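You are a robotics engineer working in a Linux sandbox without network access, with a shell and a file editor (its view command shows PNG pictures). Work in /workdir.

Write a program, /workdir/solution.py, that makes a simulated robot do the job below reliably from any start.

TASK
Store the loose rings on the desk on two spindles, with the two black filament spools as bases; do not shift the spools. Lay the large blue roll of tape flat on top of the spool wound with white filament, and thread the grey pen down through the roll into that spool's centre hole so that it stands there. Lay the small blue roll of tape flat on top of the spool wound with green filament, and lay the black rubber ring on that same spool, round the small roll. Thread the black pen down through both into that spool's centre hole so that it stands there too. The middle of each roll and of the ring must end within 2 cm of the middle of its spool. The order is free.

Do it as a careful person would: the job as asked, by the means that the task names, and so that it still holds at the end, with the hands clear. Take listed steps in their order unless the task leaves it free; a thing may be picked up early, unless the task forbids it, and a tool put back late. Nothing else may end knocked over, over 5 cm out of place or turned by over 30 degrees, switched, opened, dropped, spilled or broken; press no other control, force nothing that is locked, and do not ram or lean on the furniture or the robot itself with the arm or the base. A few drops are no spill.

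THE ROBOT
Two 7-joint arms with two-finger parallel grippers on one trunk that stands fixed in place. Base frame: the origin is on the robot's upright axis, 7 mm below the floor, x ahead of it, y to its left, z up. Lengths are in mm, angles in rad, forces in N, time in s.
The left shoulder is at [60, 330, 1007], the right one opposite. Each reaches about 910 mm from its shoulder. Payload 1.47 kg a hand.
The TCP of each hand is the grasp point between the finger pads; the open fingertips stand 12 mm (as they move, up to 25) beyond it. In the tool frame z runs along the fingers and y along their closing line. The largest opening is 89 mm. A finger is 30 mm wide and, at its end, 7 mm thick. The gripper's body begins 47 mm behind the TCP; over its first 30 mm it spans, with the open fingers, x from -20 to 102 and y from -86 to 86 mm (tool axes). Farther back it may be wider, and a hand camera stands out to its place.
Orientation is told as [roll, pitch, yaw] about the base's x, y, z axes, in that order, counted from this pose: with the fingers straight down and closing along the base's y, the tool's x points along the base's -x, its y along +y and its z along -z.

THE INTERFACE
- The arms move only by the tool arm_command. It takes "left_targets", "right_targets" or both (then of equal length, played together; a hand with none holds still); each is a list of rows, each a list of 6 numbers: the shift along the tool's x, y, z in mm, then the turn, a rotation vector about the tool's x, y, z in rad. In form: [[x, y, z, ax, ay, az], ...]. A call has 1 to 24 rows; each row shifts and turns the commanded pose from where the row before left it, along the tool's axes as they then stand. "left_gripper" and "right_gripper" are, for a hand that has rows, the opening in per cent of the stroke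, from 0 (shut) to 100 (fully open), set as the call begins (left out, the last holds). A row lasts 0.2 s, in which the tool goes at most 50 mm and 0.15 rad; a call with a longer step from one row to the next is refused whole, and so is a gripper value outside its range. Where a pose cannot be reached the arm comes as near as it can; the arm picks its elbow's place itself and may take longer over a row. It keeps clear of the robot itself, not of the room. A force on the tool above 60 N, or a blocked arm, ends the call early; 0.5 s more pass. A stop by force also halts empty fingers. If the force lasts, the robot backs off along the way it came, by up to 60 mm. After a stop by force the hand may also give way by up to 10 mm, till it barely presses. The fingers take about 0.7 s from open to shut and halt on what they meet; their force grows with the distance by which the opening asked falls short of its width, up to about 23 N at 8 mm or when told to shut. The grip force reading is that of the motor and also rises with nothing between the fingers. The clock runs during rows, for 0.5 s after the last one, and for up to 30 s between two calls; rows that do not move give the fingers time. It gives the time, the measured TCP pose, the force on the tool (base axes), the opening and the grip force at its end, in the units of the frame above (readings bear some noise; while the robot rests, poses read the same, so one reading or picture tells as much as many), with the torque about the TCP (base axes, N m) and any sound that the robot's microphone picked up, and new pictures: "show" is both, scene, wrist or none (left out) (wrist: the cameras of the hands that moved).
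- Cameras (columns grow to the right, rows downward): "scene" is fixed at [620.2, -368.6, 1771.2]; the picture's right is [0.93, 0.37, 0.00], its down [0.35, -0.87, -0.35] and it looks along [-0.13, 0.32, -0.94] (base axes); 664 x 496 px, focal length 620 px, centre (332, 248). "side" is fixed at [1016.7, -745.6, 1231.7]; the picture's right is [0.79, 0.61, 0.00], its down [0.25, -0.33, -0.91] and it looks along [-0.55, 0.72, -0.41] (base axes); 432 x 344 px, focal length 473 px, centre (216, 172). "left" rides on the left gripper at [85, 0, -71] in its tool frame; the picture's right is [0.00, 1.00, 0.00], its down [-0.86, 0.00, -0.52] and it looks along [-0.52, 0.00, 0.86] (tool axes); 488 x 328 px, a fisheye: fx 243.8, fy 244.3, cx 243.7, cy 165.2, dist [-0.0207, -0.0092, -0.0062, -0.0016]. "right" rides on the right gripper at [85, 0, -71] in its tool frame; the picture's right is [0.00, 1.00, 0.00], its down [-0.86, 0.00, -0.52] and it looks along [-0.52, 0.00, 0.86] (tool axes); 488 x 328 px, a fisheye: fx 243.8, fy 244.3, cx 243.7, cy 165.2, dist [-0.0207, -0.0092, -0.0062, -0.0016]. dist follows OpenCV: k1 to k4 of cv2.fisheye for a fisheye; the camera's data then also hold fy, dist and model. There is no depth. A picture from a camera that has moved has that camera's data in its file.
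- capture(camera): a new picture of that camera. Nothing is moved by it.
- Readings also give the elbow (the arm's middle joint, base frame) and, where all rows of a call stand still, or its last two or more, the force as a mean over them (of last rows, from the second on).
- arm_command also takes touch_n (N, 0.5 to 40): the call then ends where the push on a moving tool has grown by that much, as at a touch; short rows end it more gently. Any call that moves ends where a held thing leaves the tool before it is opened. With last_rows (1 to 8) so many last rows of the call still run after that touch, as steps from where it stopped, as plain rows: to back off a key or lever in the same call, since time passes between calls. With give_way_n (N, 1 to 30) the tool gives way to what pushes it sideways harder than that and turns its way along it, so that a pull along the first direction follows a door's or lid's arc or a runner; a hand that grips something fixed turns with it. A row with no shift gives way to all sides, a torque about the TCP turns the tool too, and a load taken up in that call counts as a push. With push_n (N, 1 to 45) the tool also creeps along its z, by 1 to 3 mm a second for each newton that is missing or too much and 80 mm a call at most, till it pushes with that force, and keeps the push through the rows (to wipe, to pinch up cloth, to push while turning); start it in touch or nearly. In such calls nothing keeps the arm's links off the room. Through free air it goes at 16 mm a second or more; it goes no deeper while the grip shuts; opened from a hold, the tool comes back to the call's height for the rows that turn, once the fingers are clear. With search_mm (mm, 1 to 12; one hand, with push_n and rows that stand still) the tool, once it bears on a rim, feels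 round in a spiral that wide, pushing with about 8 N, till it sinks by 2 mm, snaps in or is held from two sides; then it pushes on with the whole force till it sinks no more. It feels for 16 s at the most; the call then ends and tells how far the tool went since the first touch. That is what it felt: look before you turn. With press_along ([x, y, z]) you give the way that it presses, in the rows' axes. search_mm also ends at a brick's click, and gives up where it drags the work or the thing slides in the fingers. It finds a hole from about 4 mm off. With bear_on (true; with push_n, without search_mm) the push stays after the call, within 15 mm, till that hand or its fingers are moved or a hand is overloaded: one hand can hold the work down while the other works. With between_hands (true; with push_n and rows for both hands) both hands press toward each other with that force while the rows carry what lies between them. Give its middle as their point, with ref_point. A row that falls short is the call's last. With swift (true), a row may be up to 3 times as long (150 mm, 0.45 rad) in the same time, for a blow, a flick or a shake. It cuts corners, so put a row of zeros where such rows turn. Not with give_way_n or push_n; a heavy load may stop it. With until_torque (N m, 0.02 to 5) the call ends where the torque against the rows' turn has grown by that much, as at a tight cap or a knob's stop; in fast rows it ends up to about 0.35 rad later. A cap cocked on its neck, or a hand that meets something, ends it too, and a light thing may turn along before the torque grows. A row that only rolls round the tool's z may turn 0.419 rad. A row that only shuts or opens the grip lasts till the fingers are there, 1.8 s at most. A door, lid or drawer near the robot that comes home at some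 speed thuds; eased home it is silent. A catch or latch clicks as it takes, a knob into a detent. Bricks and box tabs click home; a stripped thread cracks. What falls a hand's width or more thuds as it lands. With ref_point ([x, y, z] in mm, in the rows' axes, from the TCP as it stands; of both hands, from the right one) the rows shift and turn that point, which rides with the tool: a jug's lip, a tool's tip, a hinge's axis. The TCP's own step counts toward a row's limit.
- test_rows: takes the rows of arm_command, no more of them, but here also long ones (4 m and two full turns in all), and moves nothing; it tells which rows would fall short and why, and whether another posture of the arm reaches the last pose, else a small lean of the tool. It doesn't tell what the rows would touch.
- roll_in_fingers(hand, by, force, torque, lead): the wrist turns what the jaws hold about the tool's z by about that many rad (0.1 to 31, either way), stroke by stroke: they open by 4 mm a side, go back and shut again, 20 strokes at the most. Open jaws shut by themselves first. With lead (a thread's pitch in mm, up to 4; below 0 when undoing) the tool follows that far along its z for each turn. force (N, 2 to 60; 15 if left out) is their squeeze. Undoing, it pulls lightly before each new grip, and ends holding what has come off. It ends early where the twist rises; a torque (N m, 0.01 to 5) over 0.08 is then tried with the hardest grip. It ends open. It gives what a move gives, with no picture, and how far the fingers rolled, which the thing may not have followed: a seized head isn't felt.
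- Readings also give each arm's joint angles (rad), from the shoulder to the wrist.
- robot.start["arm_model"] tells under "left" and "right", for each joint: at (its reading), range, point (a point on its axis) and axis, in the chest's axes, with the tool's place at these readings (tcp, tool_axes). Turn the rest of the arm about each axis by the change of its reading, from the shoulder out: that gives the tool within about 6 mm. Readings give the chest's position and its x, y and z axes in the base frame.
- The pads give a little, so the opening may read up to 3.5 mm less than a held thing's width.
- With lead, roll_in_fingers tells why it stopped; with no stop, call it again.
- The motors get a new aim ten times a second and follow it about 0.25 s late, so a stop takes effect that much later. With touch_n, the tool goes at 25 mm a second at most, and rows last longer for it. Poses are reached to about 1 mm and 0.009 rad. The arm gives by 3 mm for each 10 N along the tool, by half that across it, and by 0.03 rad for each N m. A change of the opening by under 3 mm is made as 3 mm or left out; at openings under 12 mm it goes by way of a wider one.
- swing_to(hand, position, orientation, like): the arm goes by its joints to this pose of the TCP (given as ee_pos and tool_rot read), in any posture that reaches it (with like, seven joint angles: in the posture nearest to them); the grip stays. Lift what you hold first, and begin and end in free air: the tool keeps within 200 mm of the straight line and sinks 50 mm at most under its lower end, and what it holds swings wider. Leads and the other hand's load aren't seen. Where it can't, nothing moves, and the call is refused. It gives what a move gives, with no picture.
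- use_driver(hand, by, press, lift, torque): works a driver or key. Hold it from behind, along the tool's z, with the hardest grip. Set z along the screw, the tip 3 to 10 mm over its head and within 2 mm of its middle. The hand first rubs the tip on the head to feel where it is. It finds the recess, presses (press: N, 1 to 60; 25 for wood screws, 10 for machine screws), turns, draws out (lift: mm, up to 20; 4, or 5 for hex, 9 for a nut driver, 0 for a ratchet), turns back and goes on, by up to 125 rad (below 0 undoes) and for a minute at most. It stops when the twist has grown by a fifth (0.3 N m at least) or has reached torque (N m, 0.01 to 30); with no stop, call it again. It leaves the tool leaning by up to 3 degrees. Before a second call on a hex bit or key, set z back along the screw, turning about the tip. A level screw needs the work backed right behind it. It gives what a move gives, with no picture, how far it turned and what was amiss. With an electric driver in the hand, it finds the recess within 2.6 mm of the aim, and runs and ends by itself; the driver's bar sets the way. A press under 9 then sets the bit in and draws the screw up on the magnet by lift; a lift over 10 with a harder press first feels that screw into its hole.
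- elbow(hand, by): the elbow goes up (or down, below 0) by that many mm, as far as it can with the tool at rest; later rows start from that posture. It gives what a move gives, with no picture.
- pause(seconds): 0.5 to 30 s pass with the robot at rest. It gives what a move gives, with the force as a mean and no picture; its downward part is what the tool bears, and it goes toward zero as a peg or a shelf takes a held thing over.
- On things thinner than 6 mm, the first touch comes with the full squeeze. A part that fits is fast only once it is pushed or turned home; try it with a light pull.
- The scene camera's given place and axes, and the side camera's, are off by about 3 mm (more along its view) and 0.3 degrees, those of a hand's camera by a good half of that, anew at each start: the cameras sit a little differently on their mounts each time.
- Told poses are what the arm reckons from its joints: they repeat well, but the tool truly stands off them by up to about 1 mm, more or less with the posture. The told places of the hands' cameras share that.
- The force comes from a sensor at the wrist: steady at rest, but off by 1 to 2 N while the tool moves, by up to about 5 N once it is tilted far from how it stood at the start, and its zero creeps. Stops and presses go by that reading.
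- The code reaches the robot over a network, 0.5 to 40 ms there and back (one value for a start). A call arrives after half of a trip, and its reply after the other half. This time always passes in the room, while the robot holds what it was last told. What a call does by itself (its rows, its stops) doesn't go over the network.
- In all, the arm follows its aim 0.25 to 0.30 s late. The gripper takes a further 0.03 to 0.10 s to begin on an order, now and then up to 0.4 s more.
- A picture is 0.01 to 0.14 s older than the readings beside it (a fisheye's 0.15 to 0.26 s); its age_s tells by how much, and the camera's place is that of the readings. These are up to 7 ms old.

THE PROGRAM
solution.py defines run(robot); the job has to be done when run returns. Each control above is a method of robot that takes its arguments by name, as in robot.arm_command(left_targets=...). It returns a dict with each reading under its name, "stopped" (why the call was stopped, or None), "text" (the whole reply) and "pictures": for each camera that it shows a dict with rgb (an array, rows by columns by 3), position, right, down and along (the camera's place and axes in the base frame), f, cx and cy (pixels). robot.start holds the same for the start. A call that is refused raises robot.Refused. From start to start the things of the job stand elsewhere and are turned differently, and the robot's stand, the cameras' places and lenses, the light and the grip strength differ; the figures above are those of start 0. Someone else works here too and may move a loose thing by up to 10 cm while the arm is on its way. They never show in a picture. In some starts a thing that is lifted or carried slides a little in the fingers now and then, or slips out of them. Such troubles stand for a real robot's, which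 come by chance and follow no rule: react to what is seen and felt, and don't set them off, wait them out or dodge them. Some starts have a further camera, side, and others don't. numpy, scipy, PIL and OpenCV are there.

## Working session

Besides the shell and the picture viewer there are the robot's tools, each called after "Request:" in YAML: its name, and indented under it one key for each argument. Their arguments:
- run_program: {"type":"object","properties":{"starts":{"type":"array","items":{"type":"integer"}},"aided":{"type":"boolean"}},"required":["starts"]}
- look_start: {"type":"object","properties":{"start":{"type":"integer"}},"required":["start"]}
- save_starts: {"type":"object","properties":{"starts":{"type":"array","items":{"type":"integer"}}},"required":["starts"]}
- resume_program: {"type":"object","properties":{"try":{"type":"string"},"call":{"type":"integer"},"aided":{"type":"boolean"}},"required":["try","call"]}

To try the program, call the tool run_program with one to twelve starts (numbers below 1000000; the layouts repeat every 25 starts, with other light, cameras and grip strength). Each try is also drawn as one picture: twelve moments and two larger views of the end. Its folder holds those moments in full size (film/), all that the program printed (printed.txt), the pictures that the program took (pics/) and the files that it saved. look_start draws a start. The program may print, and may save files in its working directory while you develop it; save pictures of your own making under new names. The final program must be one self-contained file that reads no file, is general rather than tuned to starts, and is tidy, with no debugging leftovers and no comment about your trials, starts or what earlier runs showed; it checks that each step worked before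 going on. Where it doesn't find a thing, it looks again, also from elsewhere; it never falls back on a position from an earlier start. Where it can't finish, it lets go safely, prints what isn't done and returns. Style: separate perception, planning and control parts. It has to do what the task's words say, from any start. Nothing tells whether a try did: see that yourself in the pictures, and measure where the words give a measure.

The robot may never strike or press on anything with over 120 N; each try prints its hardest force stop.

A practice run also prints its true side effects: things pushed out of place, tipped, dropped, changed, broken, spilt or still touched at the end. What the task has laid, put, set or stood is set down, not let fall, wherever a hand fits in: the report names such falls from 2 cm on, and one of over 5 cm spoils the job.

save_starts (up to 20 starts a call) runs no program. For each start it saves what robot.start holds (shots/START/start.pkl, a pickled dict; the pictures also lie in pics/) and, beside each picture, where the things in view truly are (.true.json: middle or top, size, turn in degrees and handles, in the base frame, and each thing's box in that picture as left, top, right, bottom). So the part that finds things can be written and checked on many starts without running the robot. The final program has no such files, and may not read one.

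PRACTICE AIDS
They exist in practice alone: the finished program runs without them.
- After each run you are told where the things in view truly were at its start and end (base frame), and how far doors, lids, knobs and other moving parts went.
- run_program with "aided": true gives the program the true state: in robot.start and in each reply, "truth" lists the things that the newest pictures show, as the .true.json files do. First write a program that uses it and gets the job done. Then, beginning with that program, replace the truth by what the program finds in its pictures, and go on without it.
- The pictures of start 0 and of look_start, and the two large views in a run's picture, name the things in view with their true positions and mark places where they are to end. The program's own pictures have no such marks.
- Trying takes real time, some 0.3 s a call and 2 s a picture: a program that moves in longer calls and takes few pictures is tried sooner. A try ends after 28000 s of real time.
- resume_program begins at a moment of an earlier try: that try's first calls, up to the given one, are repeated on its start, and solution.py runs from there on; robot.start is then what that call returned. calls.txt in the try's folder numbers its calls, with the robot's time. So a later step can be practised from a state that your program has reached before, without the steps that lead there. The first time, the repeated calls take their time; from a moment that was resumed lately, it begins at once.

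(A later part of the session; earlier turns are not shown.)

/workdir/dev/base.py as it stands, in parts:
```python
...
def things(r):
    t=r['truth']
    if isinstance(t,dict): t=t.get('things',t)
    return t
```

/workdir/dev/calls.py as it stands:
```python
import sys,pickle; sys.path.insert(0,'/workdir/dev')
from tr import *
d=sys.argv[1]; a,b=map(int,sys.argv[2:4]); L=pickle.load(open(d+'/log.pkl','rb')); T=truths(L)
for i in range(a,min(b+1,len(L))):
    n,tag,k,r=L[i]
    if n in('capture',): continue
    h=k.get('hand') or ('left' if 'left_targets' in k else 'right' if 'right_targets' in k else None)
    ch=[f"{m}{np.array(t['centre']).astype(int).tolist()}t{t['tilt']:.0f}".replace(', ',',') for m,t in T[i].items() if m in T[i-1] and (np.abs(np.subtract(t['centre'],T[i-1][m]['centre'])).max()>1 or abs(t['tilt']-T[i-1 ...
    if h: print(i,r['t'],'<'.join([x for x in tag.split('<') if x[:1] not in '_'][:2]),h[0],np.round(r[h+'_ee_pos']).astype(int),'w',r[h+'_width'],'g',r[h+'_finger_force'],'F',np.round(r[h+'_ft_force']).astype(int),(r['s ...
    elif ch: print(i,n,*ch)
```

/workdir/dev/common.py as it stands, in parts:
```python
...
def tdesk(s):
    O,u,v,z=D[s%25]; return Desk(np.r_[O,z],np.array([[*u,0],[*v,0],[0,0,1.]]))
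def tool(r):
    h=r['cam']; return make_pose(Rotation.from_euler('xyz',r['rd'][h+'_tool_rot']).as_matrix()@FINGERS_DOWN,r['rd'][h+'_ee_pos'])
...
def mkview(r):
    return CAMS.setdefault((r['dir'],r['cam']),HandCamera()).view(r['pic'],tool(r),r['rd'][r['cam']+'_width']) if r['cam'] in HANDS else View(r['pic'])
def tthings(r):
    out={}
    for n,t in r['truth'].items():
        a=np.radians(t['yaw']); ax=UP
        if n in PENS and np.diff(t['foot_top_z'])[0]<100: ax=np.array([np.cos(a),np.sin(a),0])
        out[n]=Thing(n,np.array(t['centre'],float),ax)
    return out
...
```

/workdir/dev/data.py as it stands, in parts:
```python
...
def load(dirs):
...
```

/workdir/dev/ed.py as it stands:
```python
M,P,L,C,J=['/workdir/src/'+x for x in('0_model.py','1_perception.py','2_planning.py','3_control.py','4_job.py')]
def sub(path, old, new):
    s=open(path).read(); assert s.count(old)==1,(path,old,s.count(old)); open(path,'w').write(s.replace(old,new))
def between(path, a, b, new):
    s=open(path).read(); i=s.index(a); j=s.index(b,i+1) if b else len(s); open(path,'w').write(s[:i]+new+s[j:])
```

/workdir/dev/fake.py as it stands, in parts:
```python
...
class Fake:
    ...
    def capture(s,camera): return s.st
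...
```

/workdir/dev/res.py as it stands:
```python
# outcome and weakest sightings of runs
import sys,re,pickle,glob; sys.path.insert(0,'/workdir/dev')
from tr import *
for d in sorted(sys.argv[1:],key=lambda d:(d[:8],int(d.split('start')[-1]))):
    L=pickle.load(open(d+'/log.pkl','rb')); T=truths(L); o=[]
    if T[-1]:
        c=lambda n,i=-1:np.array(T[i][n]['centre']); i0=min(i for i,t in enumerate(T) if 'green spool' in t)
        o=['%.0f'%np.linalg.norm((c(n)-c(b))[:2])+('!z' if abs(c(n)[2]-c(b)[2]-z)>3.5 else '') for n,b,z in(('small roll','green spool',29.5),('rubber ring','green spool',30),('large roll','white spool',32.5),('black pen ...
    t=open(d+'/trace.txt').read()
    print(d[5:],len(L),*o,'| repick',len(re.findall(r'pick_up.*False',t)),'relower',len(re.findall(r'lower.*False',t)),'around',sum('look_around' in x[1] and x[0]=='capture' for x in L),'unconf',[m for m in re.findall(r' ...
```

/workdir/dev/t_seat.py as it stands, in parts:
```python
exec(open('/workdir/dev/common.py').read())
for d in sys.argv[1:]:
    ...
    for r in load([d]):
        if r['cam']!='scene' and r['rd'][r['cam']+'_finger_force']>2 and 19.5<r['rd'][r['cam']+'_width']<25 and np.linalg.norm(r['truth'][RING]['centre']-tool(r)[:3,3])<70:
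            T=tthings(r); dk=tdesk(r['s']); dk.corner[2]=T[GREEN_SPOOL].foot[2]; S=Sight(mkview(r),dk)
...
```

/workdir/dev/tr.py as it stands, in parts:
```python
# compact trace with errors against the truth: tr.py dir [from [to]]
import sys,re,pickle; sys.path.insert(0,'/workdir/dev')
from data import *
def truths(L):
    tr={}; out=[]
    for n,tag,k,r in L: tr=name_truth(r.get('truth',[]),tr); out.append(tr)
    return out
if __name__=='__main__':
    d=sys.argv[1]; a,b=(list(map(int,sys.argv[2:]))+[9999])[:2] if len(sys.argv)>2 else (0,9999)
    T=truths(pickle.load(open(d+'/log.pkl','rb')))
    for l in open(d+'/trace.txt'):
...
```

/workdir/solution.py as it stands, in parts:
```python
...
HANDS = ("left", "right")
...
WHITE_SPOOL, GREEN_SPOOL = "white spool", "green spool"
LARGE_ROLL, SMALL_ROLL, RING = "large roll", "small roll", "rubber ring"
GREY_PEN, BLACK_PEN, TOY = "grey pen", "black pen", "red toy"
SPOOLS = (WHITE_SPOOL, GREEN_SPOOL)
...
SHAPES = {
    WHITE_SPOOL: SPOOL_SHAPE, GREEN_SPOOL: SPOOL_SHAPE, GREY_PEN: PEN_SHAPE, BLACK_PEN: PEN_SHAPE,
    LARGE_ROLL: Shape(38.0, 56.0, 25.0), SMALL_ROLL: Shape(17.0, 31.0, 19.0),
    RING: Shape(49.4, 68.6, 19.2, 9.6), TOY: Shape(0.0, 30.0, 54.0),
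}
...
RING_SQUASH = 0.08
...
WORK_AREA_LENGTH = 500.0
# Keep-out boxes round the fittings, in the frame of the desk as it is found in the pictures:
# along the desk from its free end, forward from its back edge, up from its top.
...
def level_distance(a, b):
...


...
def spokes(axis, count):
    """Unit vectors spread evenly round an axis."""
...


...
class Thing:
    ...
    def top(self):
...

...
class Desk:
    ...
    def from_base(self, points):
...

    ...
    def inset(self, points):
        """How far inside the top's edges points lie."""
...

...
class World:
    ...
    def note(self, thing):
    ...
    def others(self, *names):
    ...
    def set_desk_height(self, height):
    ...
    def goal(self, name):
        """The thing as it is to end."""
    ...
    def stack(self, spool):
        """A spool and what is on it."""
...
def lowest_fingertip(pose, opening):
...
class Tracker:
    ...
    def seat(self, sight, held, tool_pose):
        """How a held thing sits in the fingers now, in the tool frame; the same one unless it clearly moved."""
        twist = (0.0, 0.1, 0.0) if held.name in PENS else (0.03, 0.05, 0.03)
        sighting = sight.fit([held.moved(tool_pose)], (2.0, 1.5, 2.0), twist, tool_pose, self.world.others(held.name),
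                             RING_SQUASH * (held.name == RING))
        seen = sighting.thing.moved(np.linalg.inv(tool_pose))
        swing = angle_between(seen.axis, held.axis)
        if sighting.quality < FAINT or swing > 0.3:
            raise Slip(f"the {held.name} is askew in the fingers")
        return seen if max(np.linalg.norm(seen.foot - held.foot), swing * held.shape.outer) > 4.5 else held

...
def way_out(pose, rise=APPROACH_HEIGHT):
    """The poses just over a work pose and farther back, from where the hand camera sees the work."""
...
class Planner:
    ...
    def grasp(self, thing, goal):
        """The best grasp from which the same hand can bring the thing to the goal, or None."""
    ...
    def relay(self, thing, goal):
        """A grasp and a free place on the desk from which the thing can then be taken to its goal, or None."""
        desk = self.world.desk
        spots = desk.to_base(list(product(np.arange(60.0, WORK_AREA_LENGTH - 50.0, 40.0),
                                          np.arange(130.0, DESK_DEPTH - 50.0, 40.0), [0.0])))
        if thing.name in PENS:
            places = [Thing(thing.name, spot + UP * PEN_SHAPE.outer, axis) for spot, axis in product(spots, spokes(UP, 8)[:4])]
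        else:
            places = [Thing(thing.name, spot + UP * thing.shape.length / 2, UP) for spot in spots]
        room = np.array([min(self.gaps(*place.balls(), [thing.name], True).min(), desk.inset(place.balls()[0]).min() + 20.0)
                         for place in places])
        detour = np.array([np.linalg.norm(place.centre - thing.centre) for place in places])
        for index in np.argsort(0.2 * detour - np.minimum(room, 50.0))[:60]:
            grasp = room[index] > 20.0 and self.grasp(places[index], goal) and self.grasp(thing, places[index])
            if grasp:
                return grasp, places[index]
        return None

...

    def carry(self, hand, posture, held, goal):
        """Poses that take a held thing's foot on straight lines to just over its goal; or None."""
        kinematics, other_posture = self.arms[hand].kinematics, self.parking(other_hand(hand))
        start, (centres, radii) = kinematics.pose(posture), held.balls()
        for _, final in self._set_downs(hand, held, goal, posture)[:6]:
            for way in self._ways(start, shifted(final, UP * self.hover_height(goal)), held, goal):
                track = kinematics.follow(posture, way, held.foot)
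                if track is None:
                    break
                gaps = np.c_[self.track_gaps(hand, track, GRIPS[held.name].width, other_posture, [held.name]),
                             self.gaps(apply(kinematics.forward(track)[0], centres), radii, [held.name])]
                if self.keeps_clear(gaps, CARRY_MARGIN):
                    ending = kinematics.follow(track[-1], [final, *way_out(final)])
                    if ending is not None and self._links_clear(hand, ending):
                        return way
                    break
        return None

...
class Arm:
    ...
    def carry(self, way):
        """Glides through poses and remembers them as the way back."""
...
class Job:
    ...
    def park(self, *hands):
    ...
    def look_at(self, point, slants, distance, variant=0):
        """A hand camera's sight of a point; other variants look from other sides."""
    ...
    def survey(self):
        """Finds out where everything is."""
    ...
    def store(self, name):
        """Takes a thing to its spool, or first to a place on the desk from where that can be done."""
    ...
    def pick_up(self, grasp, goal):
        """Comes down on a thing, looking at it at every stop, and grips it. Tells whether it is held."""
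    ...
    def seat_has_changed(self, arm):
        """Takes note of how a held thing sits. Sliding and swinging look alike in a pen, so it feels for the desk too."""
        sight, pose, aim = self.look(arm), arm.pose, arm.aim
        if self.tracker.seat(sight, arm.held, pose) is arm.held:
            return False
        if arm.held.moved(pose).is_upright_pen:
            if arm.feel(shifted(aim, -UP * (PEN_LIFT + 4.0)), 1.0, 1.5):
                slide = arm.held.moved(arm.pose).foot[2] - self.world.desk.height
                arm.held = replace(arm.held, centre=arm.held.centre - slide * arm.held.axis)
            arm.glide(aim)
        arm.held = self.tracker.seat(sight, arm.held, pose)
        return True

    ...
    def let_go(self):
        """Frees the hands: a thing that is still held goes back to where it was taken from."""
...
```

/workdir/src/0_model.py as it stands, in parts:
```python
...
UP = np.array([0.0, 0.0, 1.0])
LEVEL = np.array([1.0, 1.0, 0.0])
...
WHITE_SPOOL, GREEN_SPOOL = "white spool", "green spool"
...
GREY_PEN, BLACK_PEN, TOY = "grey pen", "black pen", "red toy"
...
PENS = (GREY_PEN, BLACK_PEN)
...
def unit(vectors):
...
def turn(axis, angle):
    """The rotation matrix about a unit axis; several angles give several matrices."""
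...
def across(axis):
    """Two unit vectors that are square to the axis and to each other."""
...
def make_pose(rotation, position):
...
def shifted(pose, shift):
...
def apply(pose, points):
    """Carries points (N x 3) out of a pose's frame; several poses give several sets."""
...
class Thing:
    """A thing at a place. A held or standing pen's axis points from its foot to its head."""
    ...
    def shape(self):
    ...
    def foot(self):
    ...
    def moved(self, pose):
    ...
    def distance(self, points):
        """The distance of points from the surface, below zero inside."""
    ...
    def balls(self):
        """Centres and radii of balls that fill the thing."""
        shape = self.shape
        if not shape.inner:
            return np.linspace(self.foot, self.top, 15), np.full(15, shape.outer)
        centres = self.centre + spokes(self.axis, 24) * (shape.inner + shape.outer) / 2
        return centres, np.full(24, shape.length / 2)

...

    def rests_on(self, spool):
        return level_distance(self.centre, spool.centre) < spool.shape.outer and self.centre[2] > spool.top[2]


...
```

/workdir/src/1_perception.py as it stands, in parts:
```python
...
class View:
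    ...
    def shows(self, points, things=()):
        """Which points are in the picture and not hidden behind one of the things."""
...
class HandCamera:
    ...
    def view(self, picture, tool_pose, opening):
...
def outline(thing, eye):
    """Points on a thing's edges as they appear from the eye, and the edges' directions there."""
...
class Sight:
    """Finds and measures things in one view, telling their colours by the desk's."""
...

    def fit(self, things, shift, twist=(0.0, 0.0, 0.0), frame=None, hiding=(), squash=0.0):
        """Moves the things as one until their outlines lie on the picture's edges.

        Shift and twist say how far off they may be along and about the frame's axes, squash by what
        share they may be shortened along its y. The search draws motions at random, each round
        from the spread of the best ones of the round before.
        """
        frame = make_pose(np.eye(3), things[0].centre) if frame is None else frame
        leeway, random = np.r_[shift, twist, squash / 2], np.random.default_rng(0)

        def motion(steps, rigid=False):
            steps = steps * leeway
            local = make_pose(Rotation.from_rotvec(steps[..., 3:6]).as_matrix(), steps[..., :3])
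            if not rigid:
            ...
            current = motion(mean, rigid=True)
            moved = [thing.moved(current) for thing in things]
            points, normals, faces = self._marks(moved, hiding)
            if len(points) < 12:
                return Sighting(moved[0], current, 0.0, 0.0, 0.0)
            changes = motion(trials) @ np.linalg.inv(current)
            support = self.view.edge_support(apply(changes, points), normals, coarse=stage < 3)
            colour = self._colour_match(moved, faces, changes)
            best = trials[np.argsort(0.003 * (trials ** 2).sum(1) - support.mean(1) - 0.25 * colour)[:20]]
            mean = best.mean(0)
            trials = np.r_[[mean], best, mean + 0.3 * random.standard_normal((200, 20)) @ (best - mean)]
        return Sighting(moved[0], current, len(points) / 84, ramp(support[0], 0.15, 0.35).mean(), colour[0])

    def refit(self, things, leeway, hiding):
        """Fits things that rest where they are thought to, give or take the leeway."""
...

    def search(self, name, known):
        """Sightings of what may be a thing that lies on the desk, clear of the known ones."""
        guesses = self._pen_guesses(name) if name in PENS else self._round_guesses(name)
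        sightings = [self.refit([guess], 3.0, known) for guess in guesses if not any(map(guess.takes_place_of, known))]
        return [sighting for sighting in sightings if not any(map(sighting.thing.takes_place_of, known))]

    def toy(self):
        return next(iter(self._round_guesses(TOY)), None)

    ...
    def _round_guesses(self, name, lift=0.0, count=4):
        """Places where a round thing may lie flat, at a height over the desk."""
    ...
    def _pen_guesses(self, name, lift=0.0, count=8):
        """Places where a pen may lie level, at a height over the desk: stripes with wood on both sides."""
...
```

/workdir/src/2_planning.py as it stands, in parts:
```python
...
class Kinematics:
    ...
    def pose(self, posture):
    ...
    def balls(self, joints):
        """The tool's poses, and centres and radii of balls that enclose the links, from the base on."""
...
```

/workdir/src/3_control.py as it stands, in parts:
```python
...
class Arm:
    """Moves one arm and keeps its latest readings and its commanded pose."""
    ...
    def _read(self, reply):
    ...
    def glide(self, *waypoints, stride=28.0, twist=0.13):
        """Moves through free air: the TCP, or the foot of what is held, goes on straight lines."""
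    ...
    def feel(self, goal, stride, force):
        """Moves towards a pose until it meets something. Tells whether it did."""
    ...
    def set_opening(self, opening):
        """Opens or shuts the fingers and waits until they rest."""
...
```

Request:
run_program:
  starts: [8,9,10,12,14]
  aided: true

```text
start 8: the program ran to its end; ended at 227 s after 164 calls; force stops 0; side effects: none; picture: runs/021_start8/film.png
truly, at the start (base frame, mm): masking tape middle [686.0, 72.0, 760.0], turned -129.0 degrees; filament spool middle [595.0, -47.0, 768.0], turned 128.0 degrees; pen middle [307.0, -92.0, 752.0], turned 66.0 degrees; insulating tape middle [422.0, -37.0, 757.0], turned 30.0 degrees; filament spool middle [592.0, -338.0, 768.0], turned 159.0 degrees; ball stand middle [811.0, -152.0, 758.0], turned 11.0 degrees; pen middle [412.0, -160.0, 752.0], turned -160.0 degrees; flannel shirt middle [420.0, 556.0, 1447.0], turned -51.0 degrees; keyboard esc key middle [660.0, -437.0, 763.0], slid to -0.0 (shut 0.0, open 3.0); checked shirt middle [245.0, 787.0, 1427.0], turned -51.0 degrees; keyboard letter z key middle [684.0, -435.0, 763.0], slid to -0.0 (shut 0.0, open 3.0); keyboard letter a key middle [695.0, -418.0, 763.0], slid to -0.0 (shut 0.0, open 3.0); keyboard letter x key middle [695.0, -451.0, 763.0], slid to -0.0 (shut 0.0, open 3.0); keyboard letter q key middle [708.0, -402.0, 763.0], slid to -0.0 (shut 0.0, open 3.0); keyboard letter s key middle [707.0, -434.0, 763.0], slid to -0.0 (shut 0.0, open 3.0); keyboard letter c key middle [707.0, -467.0, 763.0], slid to -0.0 (shut 0.0, open 3.0)
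truly, at the end (base frame, mm): masking tape middle [594.0, -47.0, 800.0], turned -138.0 degrees; filament spool middle [595.0, -47.0, 768.0], turned 128.0 degrees; pen middle [596.0, -46.0, 818.0], turned -131.0 degrees; insulating tape middle [589.0, -336.0, 797.0], turned -15.0 degrees; filament spool middle [592.0, -338.0, 768.0], turned 159.0 degrees; ball stand middle [585.0, -333.0, 798.0], turned -75.0 degrees; pen middle [592.0, -337.0, 818.0], turned -60.0 degrees; flannel shirt middle [420.0, 556.0, 1447.0], turned -51.0 degrees
truly, parts that move: keyboard esc key slides from 0 (shut) to 3 (open) mm: -0 at the start, -0 to -0 on the way, -0 at the end; keyboard letter z key slides from 0 (shut) to 3 (open) mm: -0 at the start, -0 to -0 on the way, -0 at the end; keyboard letter a key slides from 0 (shut) to 3 (open) mm: -0 at the start, -0 to -0 on the way, -0 at the end; keyboard letter x key slides from 0 (shut) to 3 (open) mm: -0 at the start, -0 to -0 on the way, -0 at the end; keyboard letter q key slides from 0 (shut) to 3 (open) mm: -0 at the start, -0 to -0 on the way, -0 at the end; keyboard letter s key slides from 0 (shut) to 3 (open) mm: -0 at the start, -0 to -0 on the way, -0 at the end; keyboard letter c key slides from 0 (shut) to 3 (open) mm: -0 at the start, -0 to -0 on the way, -0 at the end; keyboard one key slides from 0 (shut) to 3 (open) mm: -0 at the start, -0 to -0 on the way, -0 at the end

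start 9: the program ran to its end; ended at 232 s after 174 calls; force stops 0; side effects: none; picture: runs/021_start9/film.png
truly, at the start (base frame, mm): masking tape middle [613.0, 158.0, 754.0], turned 165.0 degrees; filament spool middle [602.0, -47.0, 761.0], turned -43.0 degrees; pen middle [375.0, -57.0, 746.0], turned 32.0 degrees; insulating tape middle [504.0, 59.0, 751.0], turned -109.0 degrees; filament spool middle [686.0, -182.0, 761.0], turned -108.0 degrees; ball stand middle [821.0, -62.0, 751.0], turned -43.0 degrees; pen middle [460.0, -124.0, 746.0], turned 84.0 degrees
truly, at the end (base frame, mm): masking tape middle [602.0, -45.0, 794.0], turned 145.0 degrees; filament spool middle [602.0, -47.0, 761.0], turned -43.0 degrees; pen middle [602.0, -48.0, 811.0], turned -140.0 degrees; insulating tape middle [687.0, -182.0, 791.0], turned -143.0 degrees; filament spool middle [686.0, -182.0, 761.0], turned -108.0 degrees; ball stand middle [679.0, -186.0, 791.0], turned 39.0 degrees; pen middle [687.0, -182.0, 811.0], turned -40.0 degrees; flannel shirt middle [356.0, 596.0, 1441.0], turned -44.0 degrees
truly, parts that move: keyboard one key slides from 0 (shut) to 3 (open) mm: -0 at the start, -0 to -0 on the way, -0 at the end; keyboard letter q key slides from 0 (shut) to 3 (open) mm: -0 at the start, -0 to -0 on the way, -0 at the end; keyboard letter a key slides from 0 (shut) to 3 (open) mm: -0 at the start, -0 to -0 on the way, -0 at the end; keyboard esc key slides from 0 (shut) to 3 (open) mm: -0 at the start, -0 to -0 on the way, -0 at the end; keyboard two key slides from 0 (shut) to 3 (open) mm: -0 at the start, -0 to -0 on the way, -0 at the end; keyboard letter z key slides from 0 (shut) to 3 (open) mm: -0 at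 the start, -0 to -0 on the way, -0 at the end; keyboard letter w key slides from 0 (shut) to 3 (open) mm: -0 at the start, -0 to -0 on the way, -0 at the end; keyboard letter s key slides from 0 (shut) to 3 (open) mm: -0 at the start, -0 to -0 on the way, -0 at the end

start 10: the program ran to its end; ended at 224 s after 161 calls; force stops 0; side effects: none; picture: runs/021_start10/film.png
truly, at the start (base frame, mm): masking tape middle [694.0, 261.0, 759.0], turned 127.0 degrees; filament spool middle [635.0, 73.0, 767.0], turned -121.0 degrees; pen middle [443.0, 37.0, 751.0], turned -146.0 degrees; insulating tape middle [529.0, 182.0, 756.0], turned -166.0 degrees; filament spool middle [718.0, -102.0, 767.0], turned -119.0 degrees; ball stand middle [827.0, 30.0, 757.0], turned -39.0 degrees; pen middle [547.0, -104.0, 751.0], turned 30.0 degrees
truly, at the end (base frame, mm): masking tape middle [637.0, 71.0, 799.0], turned 105.0 degrees; filament spool middle [635.0, 73.0, 767.0], turned -121.0 degrees; pen middle [637.0, 75.0, 817.0], turned -42.0 degrees; insulating tape middle [716.0, -102.0, 796.0], turned 169.0 degrees; filament spool middle [718.0, -102.0, 767.0], turned -119.0 degrees; ball stand middle [716.0, -109.0, 797.0], turned -1.0 degrees; pen middle [717.0, -101.0, 817.0], turned 81.0 degrees; flannel shirt middle [313.0, 652.0, 1446.0], turned -39.0 degrees
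truly, parts that move: keyboard one key slides from 0 (shut) to 3 (open) mm: -0 at the start, -0 to -0 on the way, -0 at the end; keyboard letter q key slides from 0 (shut) to 3 (open) mm: -0 at the start, -0 to -0 on the way, -0 at the end; keyboard letter a key slides from 0 (shut) to 3 (open) mm: -0 at the start, -0 to -0 on the way, -0 at the end; keyboard esc key slides from 0 (shut) to 3 (open) mm: -0 at the start, -0 to -0 on the way, -0 at the end; keyboard two key slides from 0 (shut) to 3 (open) mm: -0 at the start, -0 to -0 on the way, -0 at the end; keyboard letter z key slides from 0 (shut) to 3 (open) mm: -0 at the start, -0 to -0 on the way, -0 at the end; keyboard letter w key slides from 0 (shut) to 3 (open) mm: -0 at the start, -0 to -0 on the way, -0 at the end; keyboard letter s key slides from 0 (shut) to 3 (open) mm: -0 at the start, -0 to -0 on the way, -0 at the end

start 12: the program ran to its end; ended at 312 s after 209 calls; force stops 0; side effects: none; picture: runs/021_start12/film.png
truly, at the start (base frame, mm): masking tape middle [737.0, 252.0, 750.0], turned 12.0 degrees; filament spool middle [654.0, 59.0, 757.0], turned 34.0 degrees; pen middle [419.0, 39.0, 742.0], turned -103.0 degrees; insulating tape middle [552.0, 199.0, 747.0], turned 82.0 degrees; filament spool middle [665.0, -230.0, 757.0], turned 138.0 degrees; ball stand middle [813.0, -42.0, 747.0], turned 34.0 degrees; pen middle [531.0, -86.0, 742.0], turned 2.0 degrees; keyboard esc key middle [744.0, -296.0, 752.0], slid to -0.0 (shut 0.0, open 3.0)
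truly, at the end (base frame, mm): masking tape middle [652.0, 60.0, 790.0], turned -9.0 degrees; filament spool middle [654.0, 59.0, 757.0], turned 34.0 degrees; pen middle [656.0, 33.0, 798.0], turned -82.0 degrees; insulating tape middle [662.0, -230.0, 787.0], turned 48.0 degrees; filament spool middle [665.0, -230.0, 757.0], turned 138.0 degrees; ball stand middle [658.0, -234.0, 787.0], turned -22.0 degrees; pen middle [664.0, -231.0, 807.0], turned 53.0 degrees; flannel shirt middle [418.0, 672.0, 1437.0], turned -46.0 degrees
truly, parts that move: keyboard esc key slides from 0 (shut) to 3 (open) mm: -0 at the start, -0 to -0 on the way, -0 at the end; keyboard one key slides from 0 (shut) to 3 (open) mm: -0 at the start, -0 to -0 on the way, -0 at the end; keyboard letter q key slides from 0 (shut) to 3 (open) mm: -0 at the start, -0 to -0 on the way, -0 at the end; keyboard two key slides from 0 (shut) to 3 (open) mm: -0 at the start, -0 to -0 on the way, -0 at the end; keyboard letter a key slides from 0 (shut) to 3 (open) mm: -0 at the start, -0 to -0 on the way, -0 at the end; keyboard letter z key slides from 0 (shut) to 3 (open) mm: -0 at the start, -0 to -0 on the way, -0 at the end; keyboard letter s key slides from 0 (shut) to 3 (open) mm: -0 at the start, -0 to -0 on the way, -0 at the end; keyboard letter x key slides from 0 (shut) to 3 (open) mm: -0 at the start, -0 to -0 on the way, -0 at the end
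Setback: the black pen slipped.

start 14: the program ran to its end; ended at 276 s after 196 calls; force stops 0; side effects: none; picture: runs/021_start14/film.png
truly, at the start (base frame, mm): masking tape middle [678.0, 235.0, 751.0], turned -24.0 degrees; filament spool middle [488.0, 155.0, 759.0], turned -25.0 degrees; pen middle [379.0, -26.0, 743.0], turned -135.0 degrees; insulating tape middle [368.0, 55.0, 748.0], turned 65.0 degrees; filament spool middle [573.0, -111.0, 759.0], turned -96.0 degrees; ball stand middle [809.0, 4.0, 749.0], turned -146.0 degrees; pen middle [469.0, -227.0, 743.0], turned -58.0 degrees; keyboard esc key middle [694.0, -308.0, 754.0], slid to -0.0 (shut 0.0, open 3.0); keyboard letter z key middle [717.0, -303.0, 754.0], slid to -0.0 (shut 0.0, open 3.0); keyboard letter a key middle [726.0, -284.0, 754.0], slid to -0.0 (shut 0.0, open 3.0); keyboard letter q key middle [736.0, -266.0, 754.0], slid to -0.0 (shut 0.0, open 3.0); keyboard one key middle [744.0, -247.0, 754.0], slid to -0.0 (shut 0.0, open 3.0); rubber stress toy middle [728.0, 121.0, 765.0], turned -43.0 degrees
truly, at the end (base frame, mm): masking tape middle [486.0, 153.0, 791.0], turned 1.0 degrees; filament spool middle [488.0, 155.0, 759.0], turned -25.0 degrees; pen middle [488.0, 157.0, 809.0], turned -31.0 degrees; insulating tape middle [574.0, -110.0, 788.0], turned 40.0 degrees; filament spool middle [573.0, -111.0, 759.0], turned -96.0 degrees; ball stand middle [570.0, -117.0, 789.0], turned -55.0 degrees; pen middle [575.0, -112.0, 809.0], turned -67.0 degrees; flannel shirt middle [315.0, 640.0, 1438.0], turned -43.0 degrees
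truly, parts that move: keyboard esc key slides from 0 (shut) to 3 (open) mm: -0 at the start, -0 to -0 on the way, -0 at the end; keyboard letter z key slides from 0 (shut) to 3 (open) mm: -0 at the start, -0 to -0 on the way, -0 at the end; keyboard letter a key slides from 0 (shut) to 3 (open) mm: -0 at the start, -0 to -0 on the way, -0 at the end; keyboard letter q key slides from 0 (shut) to 3 (open) mm: -0 at the start, -0 to -0 on the way, -0 at the end; keyboard one key slides from 0 (shut) to 3 (open) mm: -0 at the start, -0 to -0 on the way, -0 at the end; keyboard two key slides from 0 (shut) to 3 (open) mm: -0 at the start, -0 to -0 on the way, -0 at the end; keyboard letter w key slides from 0 (shut) to 3 (open) mm: -0 at the start, -0 to -0 on the way, -0 at the end; keyboard letter s key slides from 0 (shut) to 3 (open) mm: -0 at the start, -0 to -0 on the way, -0 at the end
Setback: the black pen slipped.
```

```bash
cd /workdir && python dev/res.py runs/021_*
```

```text
021_start8 165 4 9 1 1 1 sp 0 0 | repick 0 relower 0 around 0 unconf [] | 
021_start9 175 1 8 2 1 1 sp 0 0 | repick 2 relower 0 around 0 unconf [('17', 'small')] | 
021_start10 162 2 7 3 1 3 sp 0 0 | repick 0 relower 0 around 0 unconf [] | 
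021_start12 210 3 8 2 1 26!z sp 0 0 | repick 0 relower 0 around 3 unconf [] | black pen slipped. 
021_start14 197 1 7 3 2 2 sp 0 0 | repick 0 relower 0 around 1 unconf [] | black pen slipped. 
```

```bash
cd /workdir && python dev/calls.py runs/021_start12 178 200 | cut -c1-200; python dev/tr.py runs/021_start12 180 200 | cut -c1-150; echo; python dev/calls.py runs/021_start12 104 122 | cut -c1-200;  python dev/tr.py runs/021_start12 108 142 | grep -v 'c0.[0-5]\|e0.[0-3]' | cut -c1-150
```

```text
178 264.6 set_opening<pick_up l [408  -7 766] w 10.3 g 18.5 F [-1  1  0] 
179 265.5 set_opening<pick_up l [408  -7 766] w 10.3 g 18.3 F [-1  1  0] 
180 266.7 glide<carry l [407  -6 775] w 10.3 g 18.0 F [-1  1 -1]  grey pen[418,40,751]t0
181 270.3 glide<carry l [460  79 871] w 10.3 g 17.9 F [1 0 0]  grey pen[456,53,823]t92
184 274.9 feel<seat_has_changed l [460  78 855] w 10.3 g 18.0 F [0 0 1]  grey pen[456,53,808]t92
185 276.1 glide<seat_has_changed l [460  78 869] w 10.3 g 18.2 F [0 0 0]  grey pen[456,53,822]t92
186 277.3 glide<carry l [461  79 878] w 10.3 g 18.5 F [1 1 0]  grey pen[456,54,830]t92
187 278.9 glide<carry l [450  72 880] w 10.3 g 17.9 F [0 0 1]  grey pen[454,49,831]t88
188 280.5 glide<carry l [451  71 941] w 10.3 g 18.5 F [0 0 0]  grey pen[455,49,892]t88
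189 283.0 glide<carry l [650  80 940] w 10.3 g 18.5 F [0 0 0]  grey pen[654,58,891]t88
192 285.4 glide<lower l [650  80 940] w 10.3 g 17.8 F [0 0 0] 
193 290.7 feel<lower l [649  82 869] w 10.3 g 18.4 F [0 0 0]  grey pen[653,59,820]t88
194 291.9 feel<lower l [649  82 861] w 10.3 g 18.2 F [0 0 1]  grey pen[653,59,812]t88
195 293.9 feel<lower l [650  81 856] w 10.3 g 17.6 F [0 0 1] row 7 : the force on the tool changed by as grey pen[653,59,808]t88
196 295.1 set_opening<release l [649  82 857] w 26.4 g 0.1 F [0 0 1]  grey pen[655,31,799]t51
197 297.6 glide<release l [639 137 955] w 26.4 g 0.1 F [0 0 1]  grey pen[656,33,798]t53
200 301.5 swing<travel l [ 324  356 1077] w 26.4 g 0.1 F [0 0 0] 
183     grey pen 0 1 0 ax[0.01,0.07,1.0] v0.80 e0.86 c0.98
183  seat [grey pen[17,0,51]ax[-0.71,0,-0.71]] -> grey pen[16,0,51]ax[-0.66,-0,-0.75]
185     grey pen 0 1 1 ax[0.01,0.07,1.0] v0.80 e0.86 c0.98
185  seat [grey pen[17,0,51]ax[-0.71,0,-0.71]] -> grey pen[16,0,51]ax[-0.66,-0,-0.75]
191     white spool 0 0 0  v1.54 e0.96 c0.98
195   lower [] -> True
199  put_down [grey pen[653,59,807]] -> None
199 store [grey pen] -> None

104 140.8 set_opening<pick_up l [483 -86 767] w 10.3 g 17.9 F [-1  0  0] 
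105 141.8 set_opening<pick_up l [483 -86 767] w 10.3 g 18.1 F [-1  0  1] 
106 143.5 glide<carry l [482 -87 777] w 10.3 g 15.5 F [-1  0  1]  black pen[530,-87,748]t5
107 147.9 glide<carry l [596 -59 872] w 10.3 g 14.7 F [0 0 1]  black pen[601,-87,823]t94
110 152.6 feel<seat_has_changed l [597 -59 856] w 10.3 g 15.3 F [0 0 0]  black pen[601,-88,808]t94
111 153.7 glide<seat_has_changed l [597 -59 870] w 10.3 g 15.5 F [0 0 1]  black pen[601,-88,822]t94
112 155.0 glide<carry l [597 -59 880] w 10.3 g 14.9 F [0 0 0]  black pen[601,-88,831]t94
113 156.3 glide<carry l [598 -67 882] w 7.7 g 0.1 F [0 0 1] row 3 : the held thing left the tool; the c black pen[601,-95,808]t87
114 157.5 set_opening<release l [598 -67 882] w 25.5 g 0.0 F [0 0 1]  black pen[594,-120,802]t63
115 160.0 glide<release l [588 -12 981] w 25.5 g 0.1 F [0 0 0]  black pen[585,-148,742]t0
116 162.2 swing<travel l [ 323  356 1077] w 25.5 g 0.0 F [0 1 0] 
118 165.1 swing<travel l [634 133 986] w 25.5 g 0.1 F [0 0 1] 
121 169.1 swing<travel l [ 324  356 1077] w 25.5 g 0.0 F [0 0 0] 
122 171.9 swing<travel r [ 627 -166  986] w 29.9 g 0.0 F [0 0 0] 
109     black pen 1 0 0 ax[-0.01,0.07,1.0] v0.80 e0.91 c0.96
109  seat [black pen[17,0,51]ax[-0.71,0,-0.71]] -> black pen[14,0,54]ax[-0.66,0,-0.75]
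111     black pen 1 1 1 ax[-0.01,0.07,1.0] v0.80 e0.91 c0.96
111  seat [black pen[17,0,51]ax[-0.71,0,-0.71]] -> black pen[14,0,54]ax[-0.66,0,-0.75]
113 store [black pen] -> SETBACK the black pen slipped
120     white spool -1 1 0  v2.51 e0.95 c0.99
120     large roll 0 1 0  v1.39 e0.99 c1.00
124     green spool -3 -1 1  v3.06 e0.90 c0.96
124     small roll -1 0 1  v1.44 e1.00 c1.00
124     rubber ring -1 2 1  v1.14 e0.81 c1.00
124     black pen 185 -161 1 ax[0.66,-0.75,0.0] v0.85 e0.61 c1.00
124  locate [black pen] -> False
124     grey pen 1 4 0 ax[-0.22,-0.98,0.0] v1.00 e0.93 c1.00
124   lightness [grey pen[419,42,742]ax[-0.22,-0.98,0]] -> -0.07
127  locate [black pen] -> False
131  locate [black pen] -> False
135     black pen 1 2 0 ax[-0.26,-0.96,0.0] v1.00 e0.98 c0.96
135   lightness [black pen[586,-146,742]ax[-0.26,-0.96,0]] -> -0.85
135 survey [] -> None 4.4s
135  grasp [black pen[586,-146,742]ax[-0.26,-0.96,0] black pen[664,-230,807]] -> G(left cost2.5 lean38 o28 [596,-113,767])
139     black pen 1 0 -1 ax[-0.25,-0.97,0.0] v1.00 e0.98 c1.00
139    lightness [black pen[586,-147,742]ax[-0.25,-0.97,0]] -> -1.07
139   adjusted [G(left cost2.5 lean38 o28 [596,-113,767]) black pen[664,-230,807]] -> G(left cost2.5 lean38 o28 [595,-114,767])
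142     black pen 1 0 -2 ax[-0.25,-0.97,0.0] v1.00 e1.00 c1.00
```

```bash
cd /workdir && cat src/0_model.py src/1_perception.py src/2_planning.py src/3_control.py > solution.py; cat >> solution.py <<'E'
def run(robot):
    a=Arm(robot,'left'); rng=np.random.default_rng(0)
    def pen():
        r=robot.pause(seconds=1.0); a._read(r)
        return min([t for t in r['truth'] if t['name']=='pen'],key=lambda t:np.linalg.norm(t['centre']-a.pose[:3,3]))
    robot.capture(camera='left'); S=np.array([654,59,737.3]); t=pen()
    ahead=unit(a.aim[:3,2]*LEVEL); hinge=np.cross(UP,ahead); lean0=np.radians(3)
    for i in range(40):
        held=Thing(GREY_PEN,np.array(t['centre']),turn(hinge,lean0)@UP).moved(np.linalg.inv(a.pose))
        lean=np.radians(3.5+rng.uniform(-3.5,3.5)); off=8.5+rng.uniform(-2.5,2.5); side=rng.uniform(-2,2)
        R=turn(hinge,lean-lean0)@a.aim[:3,:3]; final=make_pose(R,S+off*ahead+side*hinge-R@held.foot)
        if i==0: a.glide(shifted(final,UP*80-10*ahead)); a.feel(shifted(final,UP*5-10*ahead),3,3)
        else: a.glide(shifted(a.aim,UP*4))
        a.glide(shifted(final,UP*4),stride=3); a.feel(shifted(final,-UP*8),1,2.5); b=pen(); w=a.opening
        a.set_opening(26); t=pen(); d=np.array(t['centre'])-S
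        print(i,'w',w,'lean %.1f off %.1f'%(np.degrees(lean),off),'before',b['tilt'],round((b['centre']-S)@ahead),'after',t['tilt'],round(d@ahead),round(d@hinge),'hand %.0f'%np.degrees(np.arccos(-a.aim[2,2])))
        if d[2]<66: break
        lean0=np.radians(abs(90-t['tilt'])); ax=turn(hinge,lean0)@UP
        R=turn(hinge,lean0+np.arccos(-a.aim[2,2])-np.pi/4)@a.aim[:3,:3]; a.glide(make_pose(R,np.array(t['centre'])-R@[17,0,51]),stride=3); a.set_opening(8); t=pen(); lean0=np.radians(abs(90-t['tilt']))
E
```

```text
(no output)
```

Request:
resume_program:
  try: "021_start12"
  call: 192
  aided: true

```text
start 12: the program ran to its end; ended at 346 s after 39 calls; force stops 0; side effects: none; picture: runs/022_start12/film.png
truly, at the start (base frame, mm): masking tape middle [737.0, 252.0, 750.0], turned 12.0 degrees; filament spool middle [654.0, 59.0, 757.0], turned 34.0 degrees; pen middle [419.0, 39.0, 742.0], turned -103.0 degrees; insulating tape middle [552.0, 199.0, 747.0], turned 82.0 degrees; filament spool middle [665.0, -230.0, 757.0], turned 138.0 degrees; ball stand middle [813.0, -42.0, 747.0], turned 34.0 degrees; pen middle [531.0, -86.0, 742.0], turned 2.0 degrees; keyboard esc key middle [744.0, -296.0, 752.0], slid to -0.0 (shut 0.0, open 3.0)
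truly, at the end (base frame, mm): masking tape middle [652.0, 60.0, 790.0], turned -9.0 degrees; filament spool middle [654.0, 59.0, 757.0], turned 34.0 degrees; pen middle [655.0, 33.0, 798.0], turned -89.0 degrees; insulating tape middle [662.0, -230.0, 787.0], turned 48.0 degrees; filament spool middle [665.0, -230.0, 757.0], turned 138.0 degrees; ball stand middle [658.0, -234.0, 787.0], turned -22.0 degrees; pen middle [664.0, -231.0, 807.0], turned 53.0 degrees; rubber stress toy middle [801.0, 132.0, 763.0], turned -46.0 degrees; keyboard one key middle [798.0, -237.0, 752.0], slid to -0.0 (shut 0.0, open 3.0); keyboard letter q key middle [788.0, -256.0, 752.0], slid to -0.0 (shut 0.0, open 3.0); keyboard two key middle [810.0, -252.0, 752.0], slid to -0.0 (shut 0.0, open 3.0); keyboard letter a key middle [777.0, -273.0, 752.0], slid to -0.0 (shut 0.0, open 3.0); keyboard letter w key middle [801.0, -271.0, 752.0], slid to -0.0 (shut 0.0, open 3.0); keyboard esc key middle [744.0, -296.0, 752.0], slid to -0.0 (shut 0.0, open 3.0); keyboard three key middle [823.0, -267.0, 752.0], slid to -0.0 (shut 0.0, open 3.0); keyboard letter z key middle [767.0, -292.0, 752.0], slid to -0.0 (shut 0.0, open 3.0)
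truly, parts that move: keyboard esc key slides from 0 (shut) to 3 (open) mm: -0 at the start, -0 to -0 on the way, -0 at the end; keyboard one key slides from 0 (shut) to 3 (open) mm: -0 at the start, -0 to -0 on the way, -0 at the end; keyboard letter q key slides from 0 (shut) to 3 (open) mm: -0 at the start, -0 to -0 on the way, -0 at the end; keyboard two key slides from 0 (shut) to 3 (open) mm: -0 at the start, -0 to -0 on the way, -0 at the end; keyboard letter a key slides from 0 (shut) to 3 (open) mm: -0 at the start, -0 to -0 on the way, -0 at the end; keyboard letter z key slides from 0 (shut) to 3 (open) mm: -0 at the start, -0 to -0 on the way, -0 at the end; keyboard letter s key slides from 0 (shut) to 3 (open) mm: -0 at the start, -0 to -0 on the way, -0 at the end; keyboard letter x key slides from 0 (shut) to 3 (open) mm: -0 at the start, -0 to -0 on the way, -0 at the end
0 w 10.3 lean 4.5 off 7.3 before 87 12 after 91 7 -4 hand 40
1 w 8.8 lean 0.1 off 10.1 before 89 9 after 90 9 -3 hand 46
2 w 10.3 lean 4.2 off 9.6 before 86 13 after 84 14 2 hand 41
3 w 10.3 lean 6.5 off 10.1 before 81 16 after 53 26 -4 hand 38
```

```bash
cd /workdir && cat > dev/t_pseat.py <<'E'
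exec(open('/workdir/dev/common.py').read())
for d in sys.argv[1:]:
    out=[]; ref=None; ev=pickle.load(open(d+'/ev.pkl','rb')); R=load([d])
    for k,r in enumerate(R):
        if r['cam']=='scene': continue
        v=mkview(r); P=tool(r); T=tthings(r); dk=tdesk(r['s']); dk.corner[2]=T[GREEN_SPOOL].foot[2]
        n=[n for n in PENS if np.linalg.norm(T[n].centre-P[:3,3])<70]
        if not n: continue
        n=n[0]; S=Sight(v,dk); I=np.linalg.inv(P)
        ang=lambda t:np.degrees(np.arctan(t.axis[0]/t.axis[2]))
        if r['rd'][r['cam']+'_finger_force']<2:
            e=[x for x in ev if x[0]==r['i'] and x[2]==n]
            if not e or T[n].is_upright_pen: continue
            held=Thing(n,e[0][3]*LEVEL+UP*(dk.height+4.6),e[0][4]).moved(I); held=replace(held,axis=held.axis*-np.sign(held.axis[2]))
            ref=S.fit([held.moved(P)],(2,1.5,2),(0,.1,0),P).thing.moved(I); ref2=S.fit([held.moved(P)],(0,1.5,0),(0,.1,0),P).thing.moved(I)
        elif ref and T[n].is_upright_pen:
            s=S.fit([held.moved(P)],(2,1.5,2),(0,.1,0),P).thing.moved(I); s2=S.fit([held.moved(P)],(0,1.5,0),(0,.1,0),P).thing.moved(I)
            out.append('ref%.1f now%.1f (%.1f %.1f) t%d %s'%(ang(ref)-ang(held),ang(s)-ang(held),ang(ref2)-ang(held),ang(s2)-ang(held),r['truth'][n]['tilt']-90,str((T[n].moved(I).centre-held.centre)[[0,2]].round().astype(int)))); ref=None
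    print(d[5:],' | '.join(out))
E
OMP_NUM_THREADS=1 python dev/t_pseat.py runs/018_* runs/021_*
```

```text
018_start1 ref-1.3 now-2.1 (-1.1 -2.1) t-1 [-2  1] | ref0.1 now0.5 (-0.1 -0.7) t0 [-2  1]
018_start3 ref0.6 now0.5 (0.2 -0.2) t0 [-1  0]
018_start4 ref0.7 now-0.2 (-0.2 -0.3) t0 [ 0 -1] | ref-0.6 now1.3 (0.1 -0.3) t0 [ 0 -1]
018_start6 ref-0.4 now0.2 (-0.3 -1.0) t0 [-2  0] | ref-1.5 now-1.6 (0.2 -0.9) t0 [0 0]
018_start7 ref-0.6 now-1.2 (-0.3 -1.2) t0 [-1  2] | ref-2.0 now-2.1 (-0.6 -0.7) t0 [-1  1]
018_start8 ref-0.1 now-2.1 (-0.1 -0.8) t0 [-1  1] | ref-1.7 now-2.3 (-0.2 -1.2) t0 [-1  1]
021_start10 ref0.3 now-0.2 (0.0 -0.3) t0 [-2  0] | ref-1.4 now-1.8 (-0.6 -0.9) t0 [-2  1]
021_start12 ref-1.1 now-4.7 (-0.2 -3.4) t4 [-3  2] | ref-0.6 now-1.6 (-0.4 -0.3) t0 [1 0] | ref-1.0 now-3.5 (-0.0 -1.9) t2 [-1  1]
021_start14 ref-1.1 now-2.4 (-0.6 -1.5) t2 [0 1] | ref-2.9 now0.5 (-0.4 -1.2) t-1 [-1  0] | ref-1.4 now-2.0 (-0.3 -0.5) t0 [0 0]
021_start8 ref-0.9 now-3.4 (-0.3 -2.1) t2 [-2  3] | ref-1.7 now-1.0 (-0.3 -1.0) t0 [-1  0]
021_start9 ref0.4 now-0.8 (0.0 -0.9) t0 [-2  0] | ref-1.9 now-2.2 (-0.3 -1.4) t0 [-2  1]
```

```bash
cd /workdir && cp -r src /tmp/src_before_perch && cat > /tmp/e.py <<'E'
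exec(open('/workdir/dev/ed.py').read())
# ---- model
sub(M,"np.linspace(self.foot, self.top, 15), np.full(15, shape.outer)","np.linspace(self.foot, self.top, 24), np.full(24, shape.outer)")
sub(M,'''    def rests_on(self, spool):''','''    def gap(self, others, motions=np.eye(4)):
        """The distance from the nearest of the others, after each of the motions."""
        centres, radii = self.balls()
        centres = apply(motions, centres)
        return np.min([(other.distance(centres) - radii).min(-1) for other in others], 0, initial=np.inf)

    def rests_on(self, spool):''')
# ---- perception
sub(P,"frame=None, hiding=(), squash=0.0):","frame=None, hiding=(), squash=0.0, cost=None):")
sub(P,'''        share they may be shortened along its y. The search draws motions at random, each round
        from the spread of the best ones of the round before.''','''        share they may be shortened along its y; cost tells how unlikely motions are. The search
        draws motions at random, each round from the spread of the best ones of the round before.''')
sub(P,'''            best = trials[np.argsort(0.003 * (trials ** 2).sum(1) - support.mean(1) - 0.25 * colour)[:20]]
''','''            costs = 0.003 * (trials ** 2).sum(1) + (cost(changes @ current) if cost else 0.0)
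            best = trials[np.argsort(costs - support.mean(1) - 0.25 * colour)[:20]]
''')
between(P,"    def search(self","    def toy(",'''    def fit_perched(self, thing, known):
        """Fits a thing that appears about in its place, but lies on or leans against the known ones."""
        ray = unit(self.view.eye - thing.centre)
        side = unit(np.cross(ray, thing.axis)) if thing.name in PENS else across(ray)[0]
        shift, twist = np.array([(20.0, 1.5, 25.0), (0.0, 0.3, 0.02)] if thing.name in PENS else [(5.0, 5.0, 25.0), (0.2, 0.2, 0.0)])

        def restlessness(motions):
            centres, radii = thing.balls()
            heights = apply(motions, centres)[..., 2] - radii - self.desk.height
            overlap = np.maximum(-thing.gap(known, motions), 0.0) + np.maximum(-heights.min(1), 0.0)
            return 0.002 * heights.mean(1) + 0.01 * overlap

        for scale in (1.0, 0.5, 0.2):
            frame = make_pose(np.c_[np.cross(side, ray), side, ray], thing.centre)
            sighting = self.fit([thing], scale * shift, scale * twist, frame, known * (scale < 1), cost=restlessness)
            thing = sighting.thing
        return sighting

    def examine(self, guess, known, leeway):
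        """The best sighting of a loose thing that appears about where the guess is."""
        flat = self.refit([guess], leeway, known)
        unhindered = flat.thing.gap(known) > -4.0
        points = outline(flat.thing, self.view.eye)[0]
        if unhindered and self.desk.bears(flat.thing) and (self.view.shows(points) == self.view.shows(points, known)).all():
            return flat
        perched = self.fit_perched(guess, known)
        return flat if unhindered and flat.quality > perched.quality - 0.05 else perched

    def search(self, name, known):
        """Sightings of what may be a thing, other than the known ones."""
        guesses = self._pen_guesses(name) if name in PENS else self._round_guesses(name)
        return [self.examine(guess, known, 3.0) for guess in guesses]

''')
E
echo
```

```text
(no output)
```

```bash
cd /workdir && cp /tmp/e.py /tmp/e_perch.py && cat > /tmp/e.py <<'E'
exec(open('/workdir/dev/ed.py').read())
between(P,"        twist = (0.0, 0.1, 0.0) if held.name in PENS","        seen = sighting.thing.moved",'''        shift, twist, clearly = (((0.0, 1.5, 0.0), (0.0, 0.1, 0.0), 3.0) if held.name in PENS
                                 else ((2.0, 1.5, 2.0), (0.03, 0.05, 0.03), 4.5))
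        sighting = sight.fit([held.moved(tool_pose)], shift, twist, tool_pose, self.world.others(held.name),
                             RING_SQUASH * (held.name == RING))
''')
sub(P,"swing * held.shape.outer) > 4.5 else","swing * held.shape.outer) > clearly else")
between(J,"        if arm.held.moved(pose).is_upright_pen:","                slide =",'''        height = arm.held.moved(pose).foot[2] - self.world.desk.height
        if arm.held.moved(pose).is_upright_pen and height < 25.0:
            if arm.feel(shifted(aim, -UP * (height + 4.0)), 1.0, 1.5):
''')
between(J,"        desk = self.world.desk\n        tip = lowest","    def carry(",'''        desk = self.world.desk
        tip = lowest_fingertip(grasp.pose, grasp.opening)
        probing = tip[2] < desk.height + 4.0 and desk.inset(tip) > 8.0
        touched = (arm.feel(shifted(grasp.pose, UP * 5.0), 5.0, 4.0)
                   or arm.feel(shifted(grasp.pose, -UP * 9.0 * probing), 1.0, 2.0))
        rise = arm.pose[2, 3] - grasp.pose[2, 3] + (tip[2] - desk.height if probing else 1.5) if touched else 0.0
        if rise > 6.0:
            return False
        if probing:
            self.world.set_desk_height(desk.height + rise)
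        if touched or probing:
            arm.glide(shifted(grasp.pose, UP * rise))
        return True

''')
E
python /tmp/e.py; cat dev/build.sh; cat > dev/drop.py <<'E'

# ---- development: forced drops, to practise the recovery ----
def _drop(self,name,on,rng):
    W=self.world; sup=W.things[on]; top=max(t.top[2] for t in (W.stack(on) if on in SPOOLS else [sup]) if not t.is_upright_pen)+5*(on in PENS)
    for _ in range(40):
        d=spokes(UP,72)[rng.integers(72)]; R=SHAPES[name].outer; Rs=sup.shape.outer
        if name in PENS and rng.random()<.75: goal=Thing(name,(sup.centre+d*(Rs+rng.uniform(55,110)))*LEVEL+UP*(W.desk.height+70),UP)
        elif name in PENS: goal=Thing(name,(sup.centre+d*Rs*rng.uniform(0,.6))*LEVEL+UP*(top+8),spokes(UP,72)[rng.integers(72)])
        else: goal=Thing(name,(sup.centre+d*(Rs+R-8)*rng.uniform(.25,1))*LEVEL+UP*(top+8+SHAPES[name].length/2),UP)
        q=W.desk.from_base(goal.centre)
        if W.desk.inset(goal.centre)<90 or q[0]>440 or min(t.distance(goal.centre*LEVEL+t.centre*UP) for t in W.others(name) if level_distance(t.centre,sup.centre)>30)<R+15: continue
        g=self.planner.grasp(W.things[name],goal)
        if g and self.pick_up(g,goal): break
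    else: print('no drop',name); return
    arm=self.arms[g.hand]; self.carry(arm,goal); h=arm.held.moved(arm.aim); arm.glide(shifted(arm.aim,UP*(goal.centre[2]-h.centre[2]+8*goal.is_upright_pen)))
    if goal.is_upright_pen:
        f=arm.held.moved(arm.aim).foot; Rm=turn(np.cross(d,UP),.09); arm.glide(make_pose(Rm,f-Rm@f)@arm.aim)
    arm.held=None; arm.set_opening(min(89,arm.opening+(70 if goal.is_upright_pen else 14))); arm.glide(*way_out(arm.aim)); print('dropped',name,'on',on)
def _collect(self):
    rng=np.random.default_rng(int(abs(self.arms['left'].pose[0,3])*10+self.robot.start['pictures']['scene']['rgb'][:3].sum())); self.survey(); W=self.world
    plans=[[(GREY_PEN,GREEN_SPOOL),(BLACK_PEN,WHITE_SPOOL),(SMALL_ROLL,RING)],[SMALL_ROLL,(BLACK_PEN,LARGE_ROLL),(GREY_PEN,WHITE_SPOOL),(RING,GREEN_SPOOL)],
           [SMALL_ROLL,RING,(BLACK_PEN,GREEN_SPOOL),(LARGE_ROLL,WHITE_SPOOL)],[(BLACK_PEN,RING),(LARGE_ROLL,GREY_PEN),(SMALL_ROLL,GREEN_SPOOL)]]
    for p in plans[rng.integers(4)]:
        try:
            if isinstance(p,str): self.store(p); continue
            _drop(self,*p,rng)
        except Setback as e: print(e); self.let_go(); continue
        def shoot():
            for v in range(3): self.look_at(W.things[p[1]].centre,((.4,),(.6,),(.1,.4))[v],310.,v)
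            self.park(*HANDS); self.robot.capture(camera='scene')
        shoot(); W.note(replace(W.things[p[0]],centre=W.things[p[1]].centre))
E
dev/build.sh; cat dev/drop.py >> solution.py; echo "Job.run=_collect" >> solution.py
```

```text
#!/bin/sh
cd /workdir
cat src/0_model.py src/1_perception.py src/2_planning.py src/3_control.py src/4_job.py > solution.py
[ "$1" = final ] || cat dev/rec.py >> solution.py
python3 -m py_compile solution.py
```

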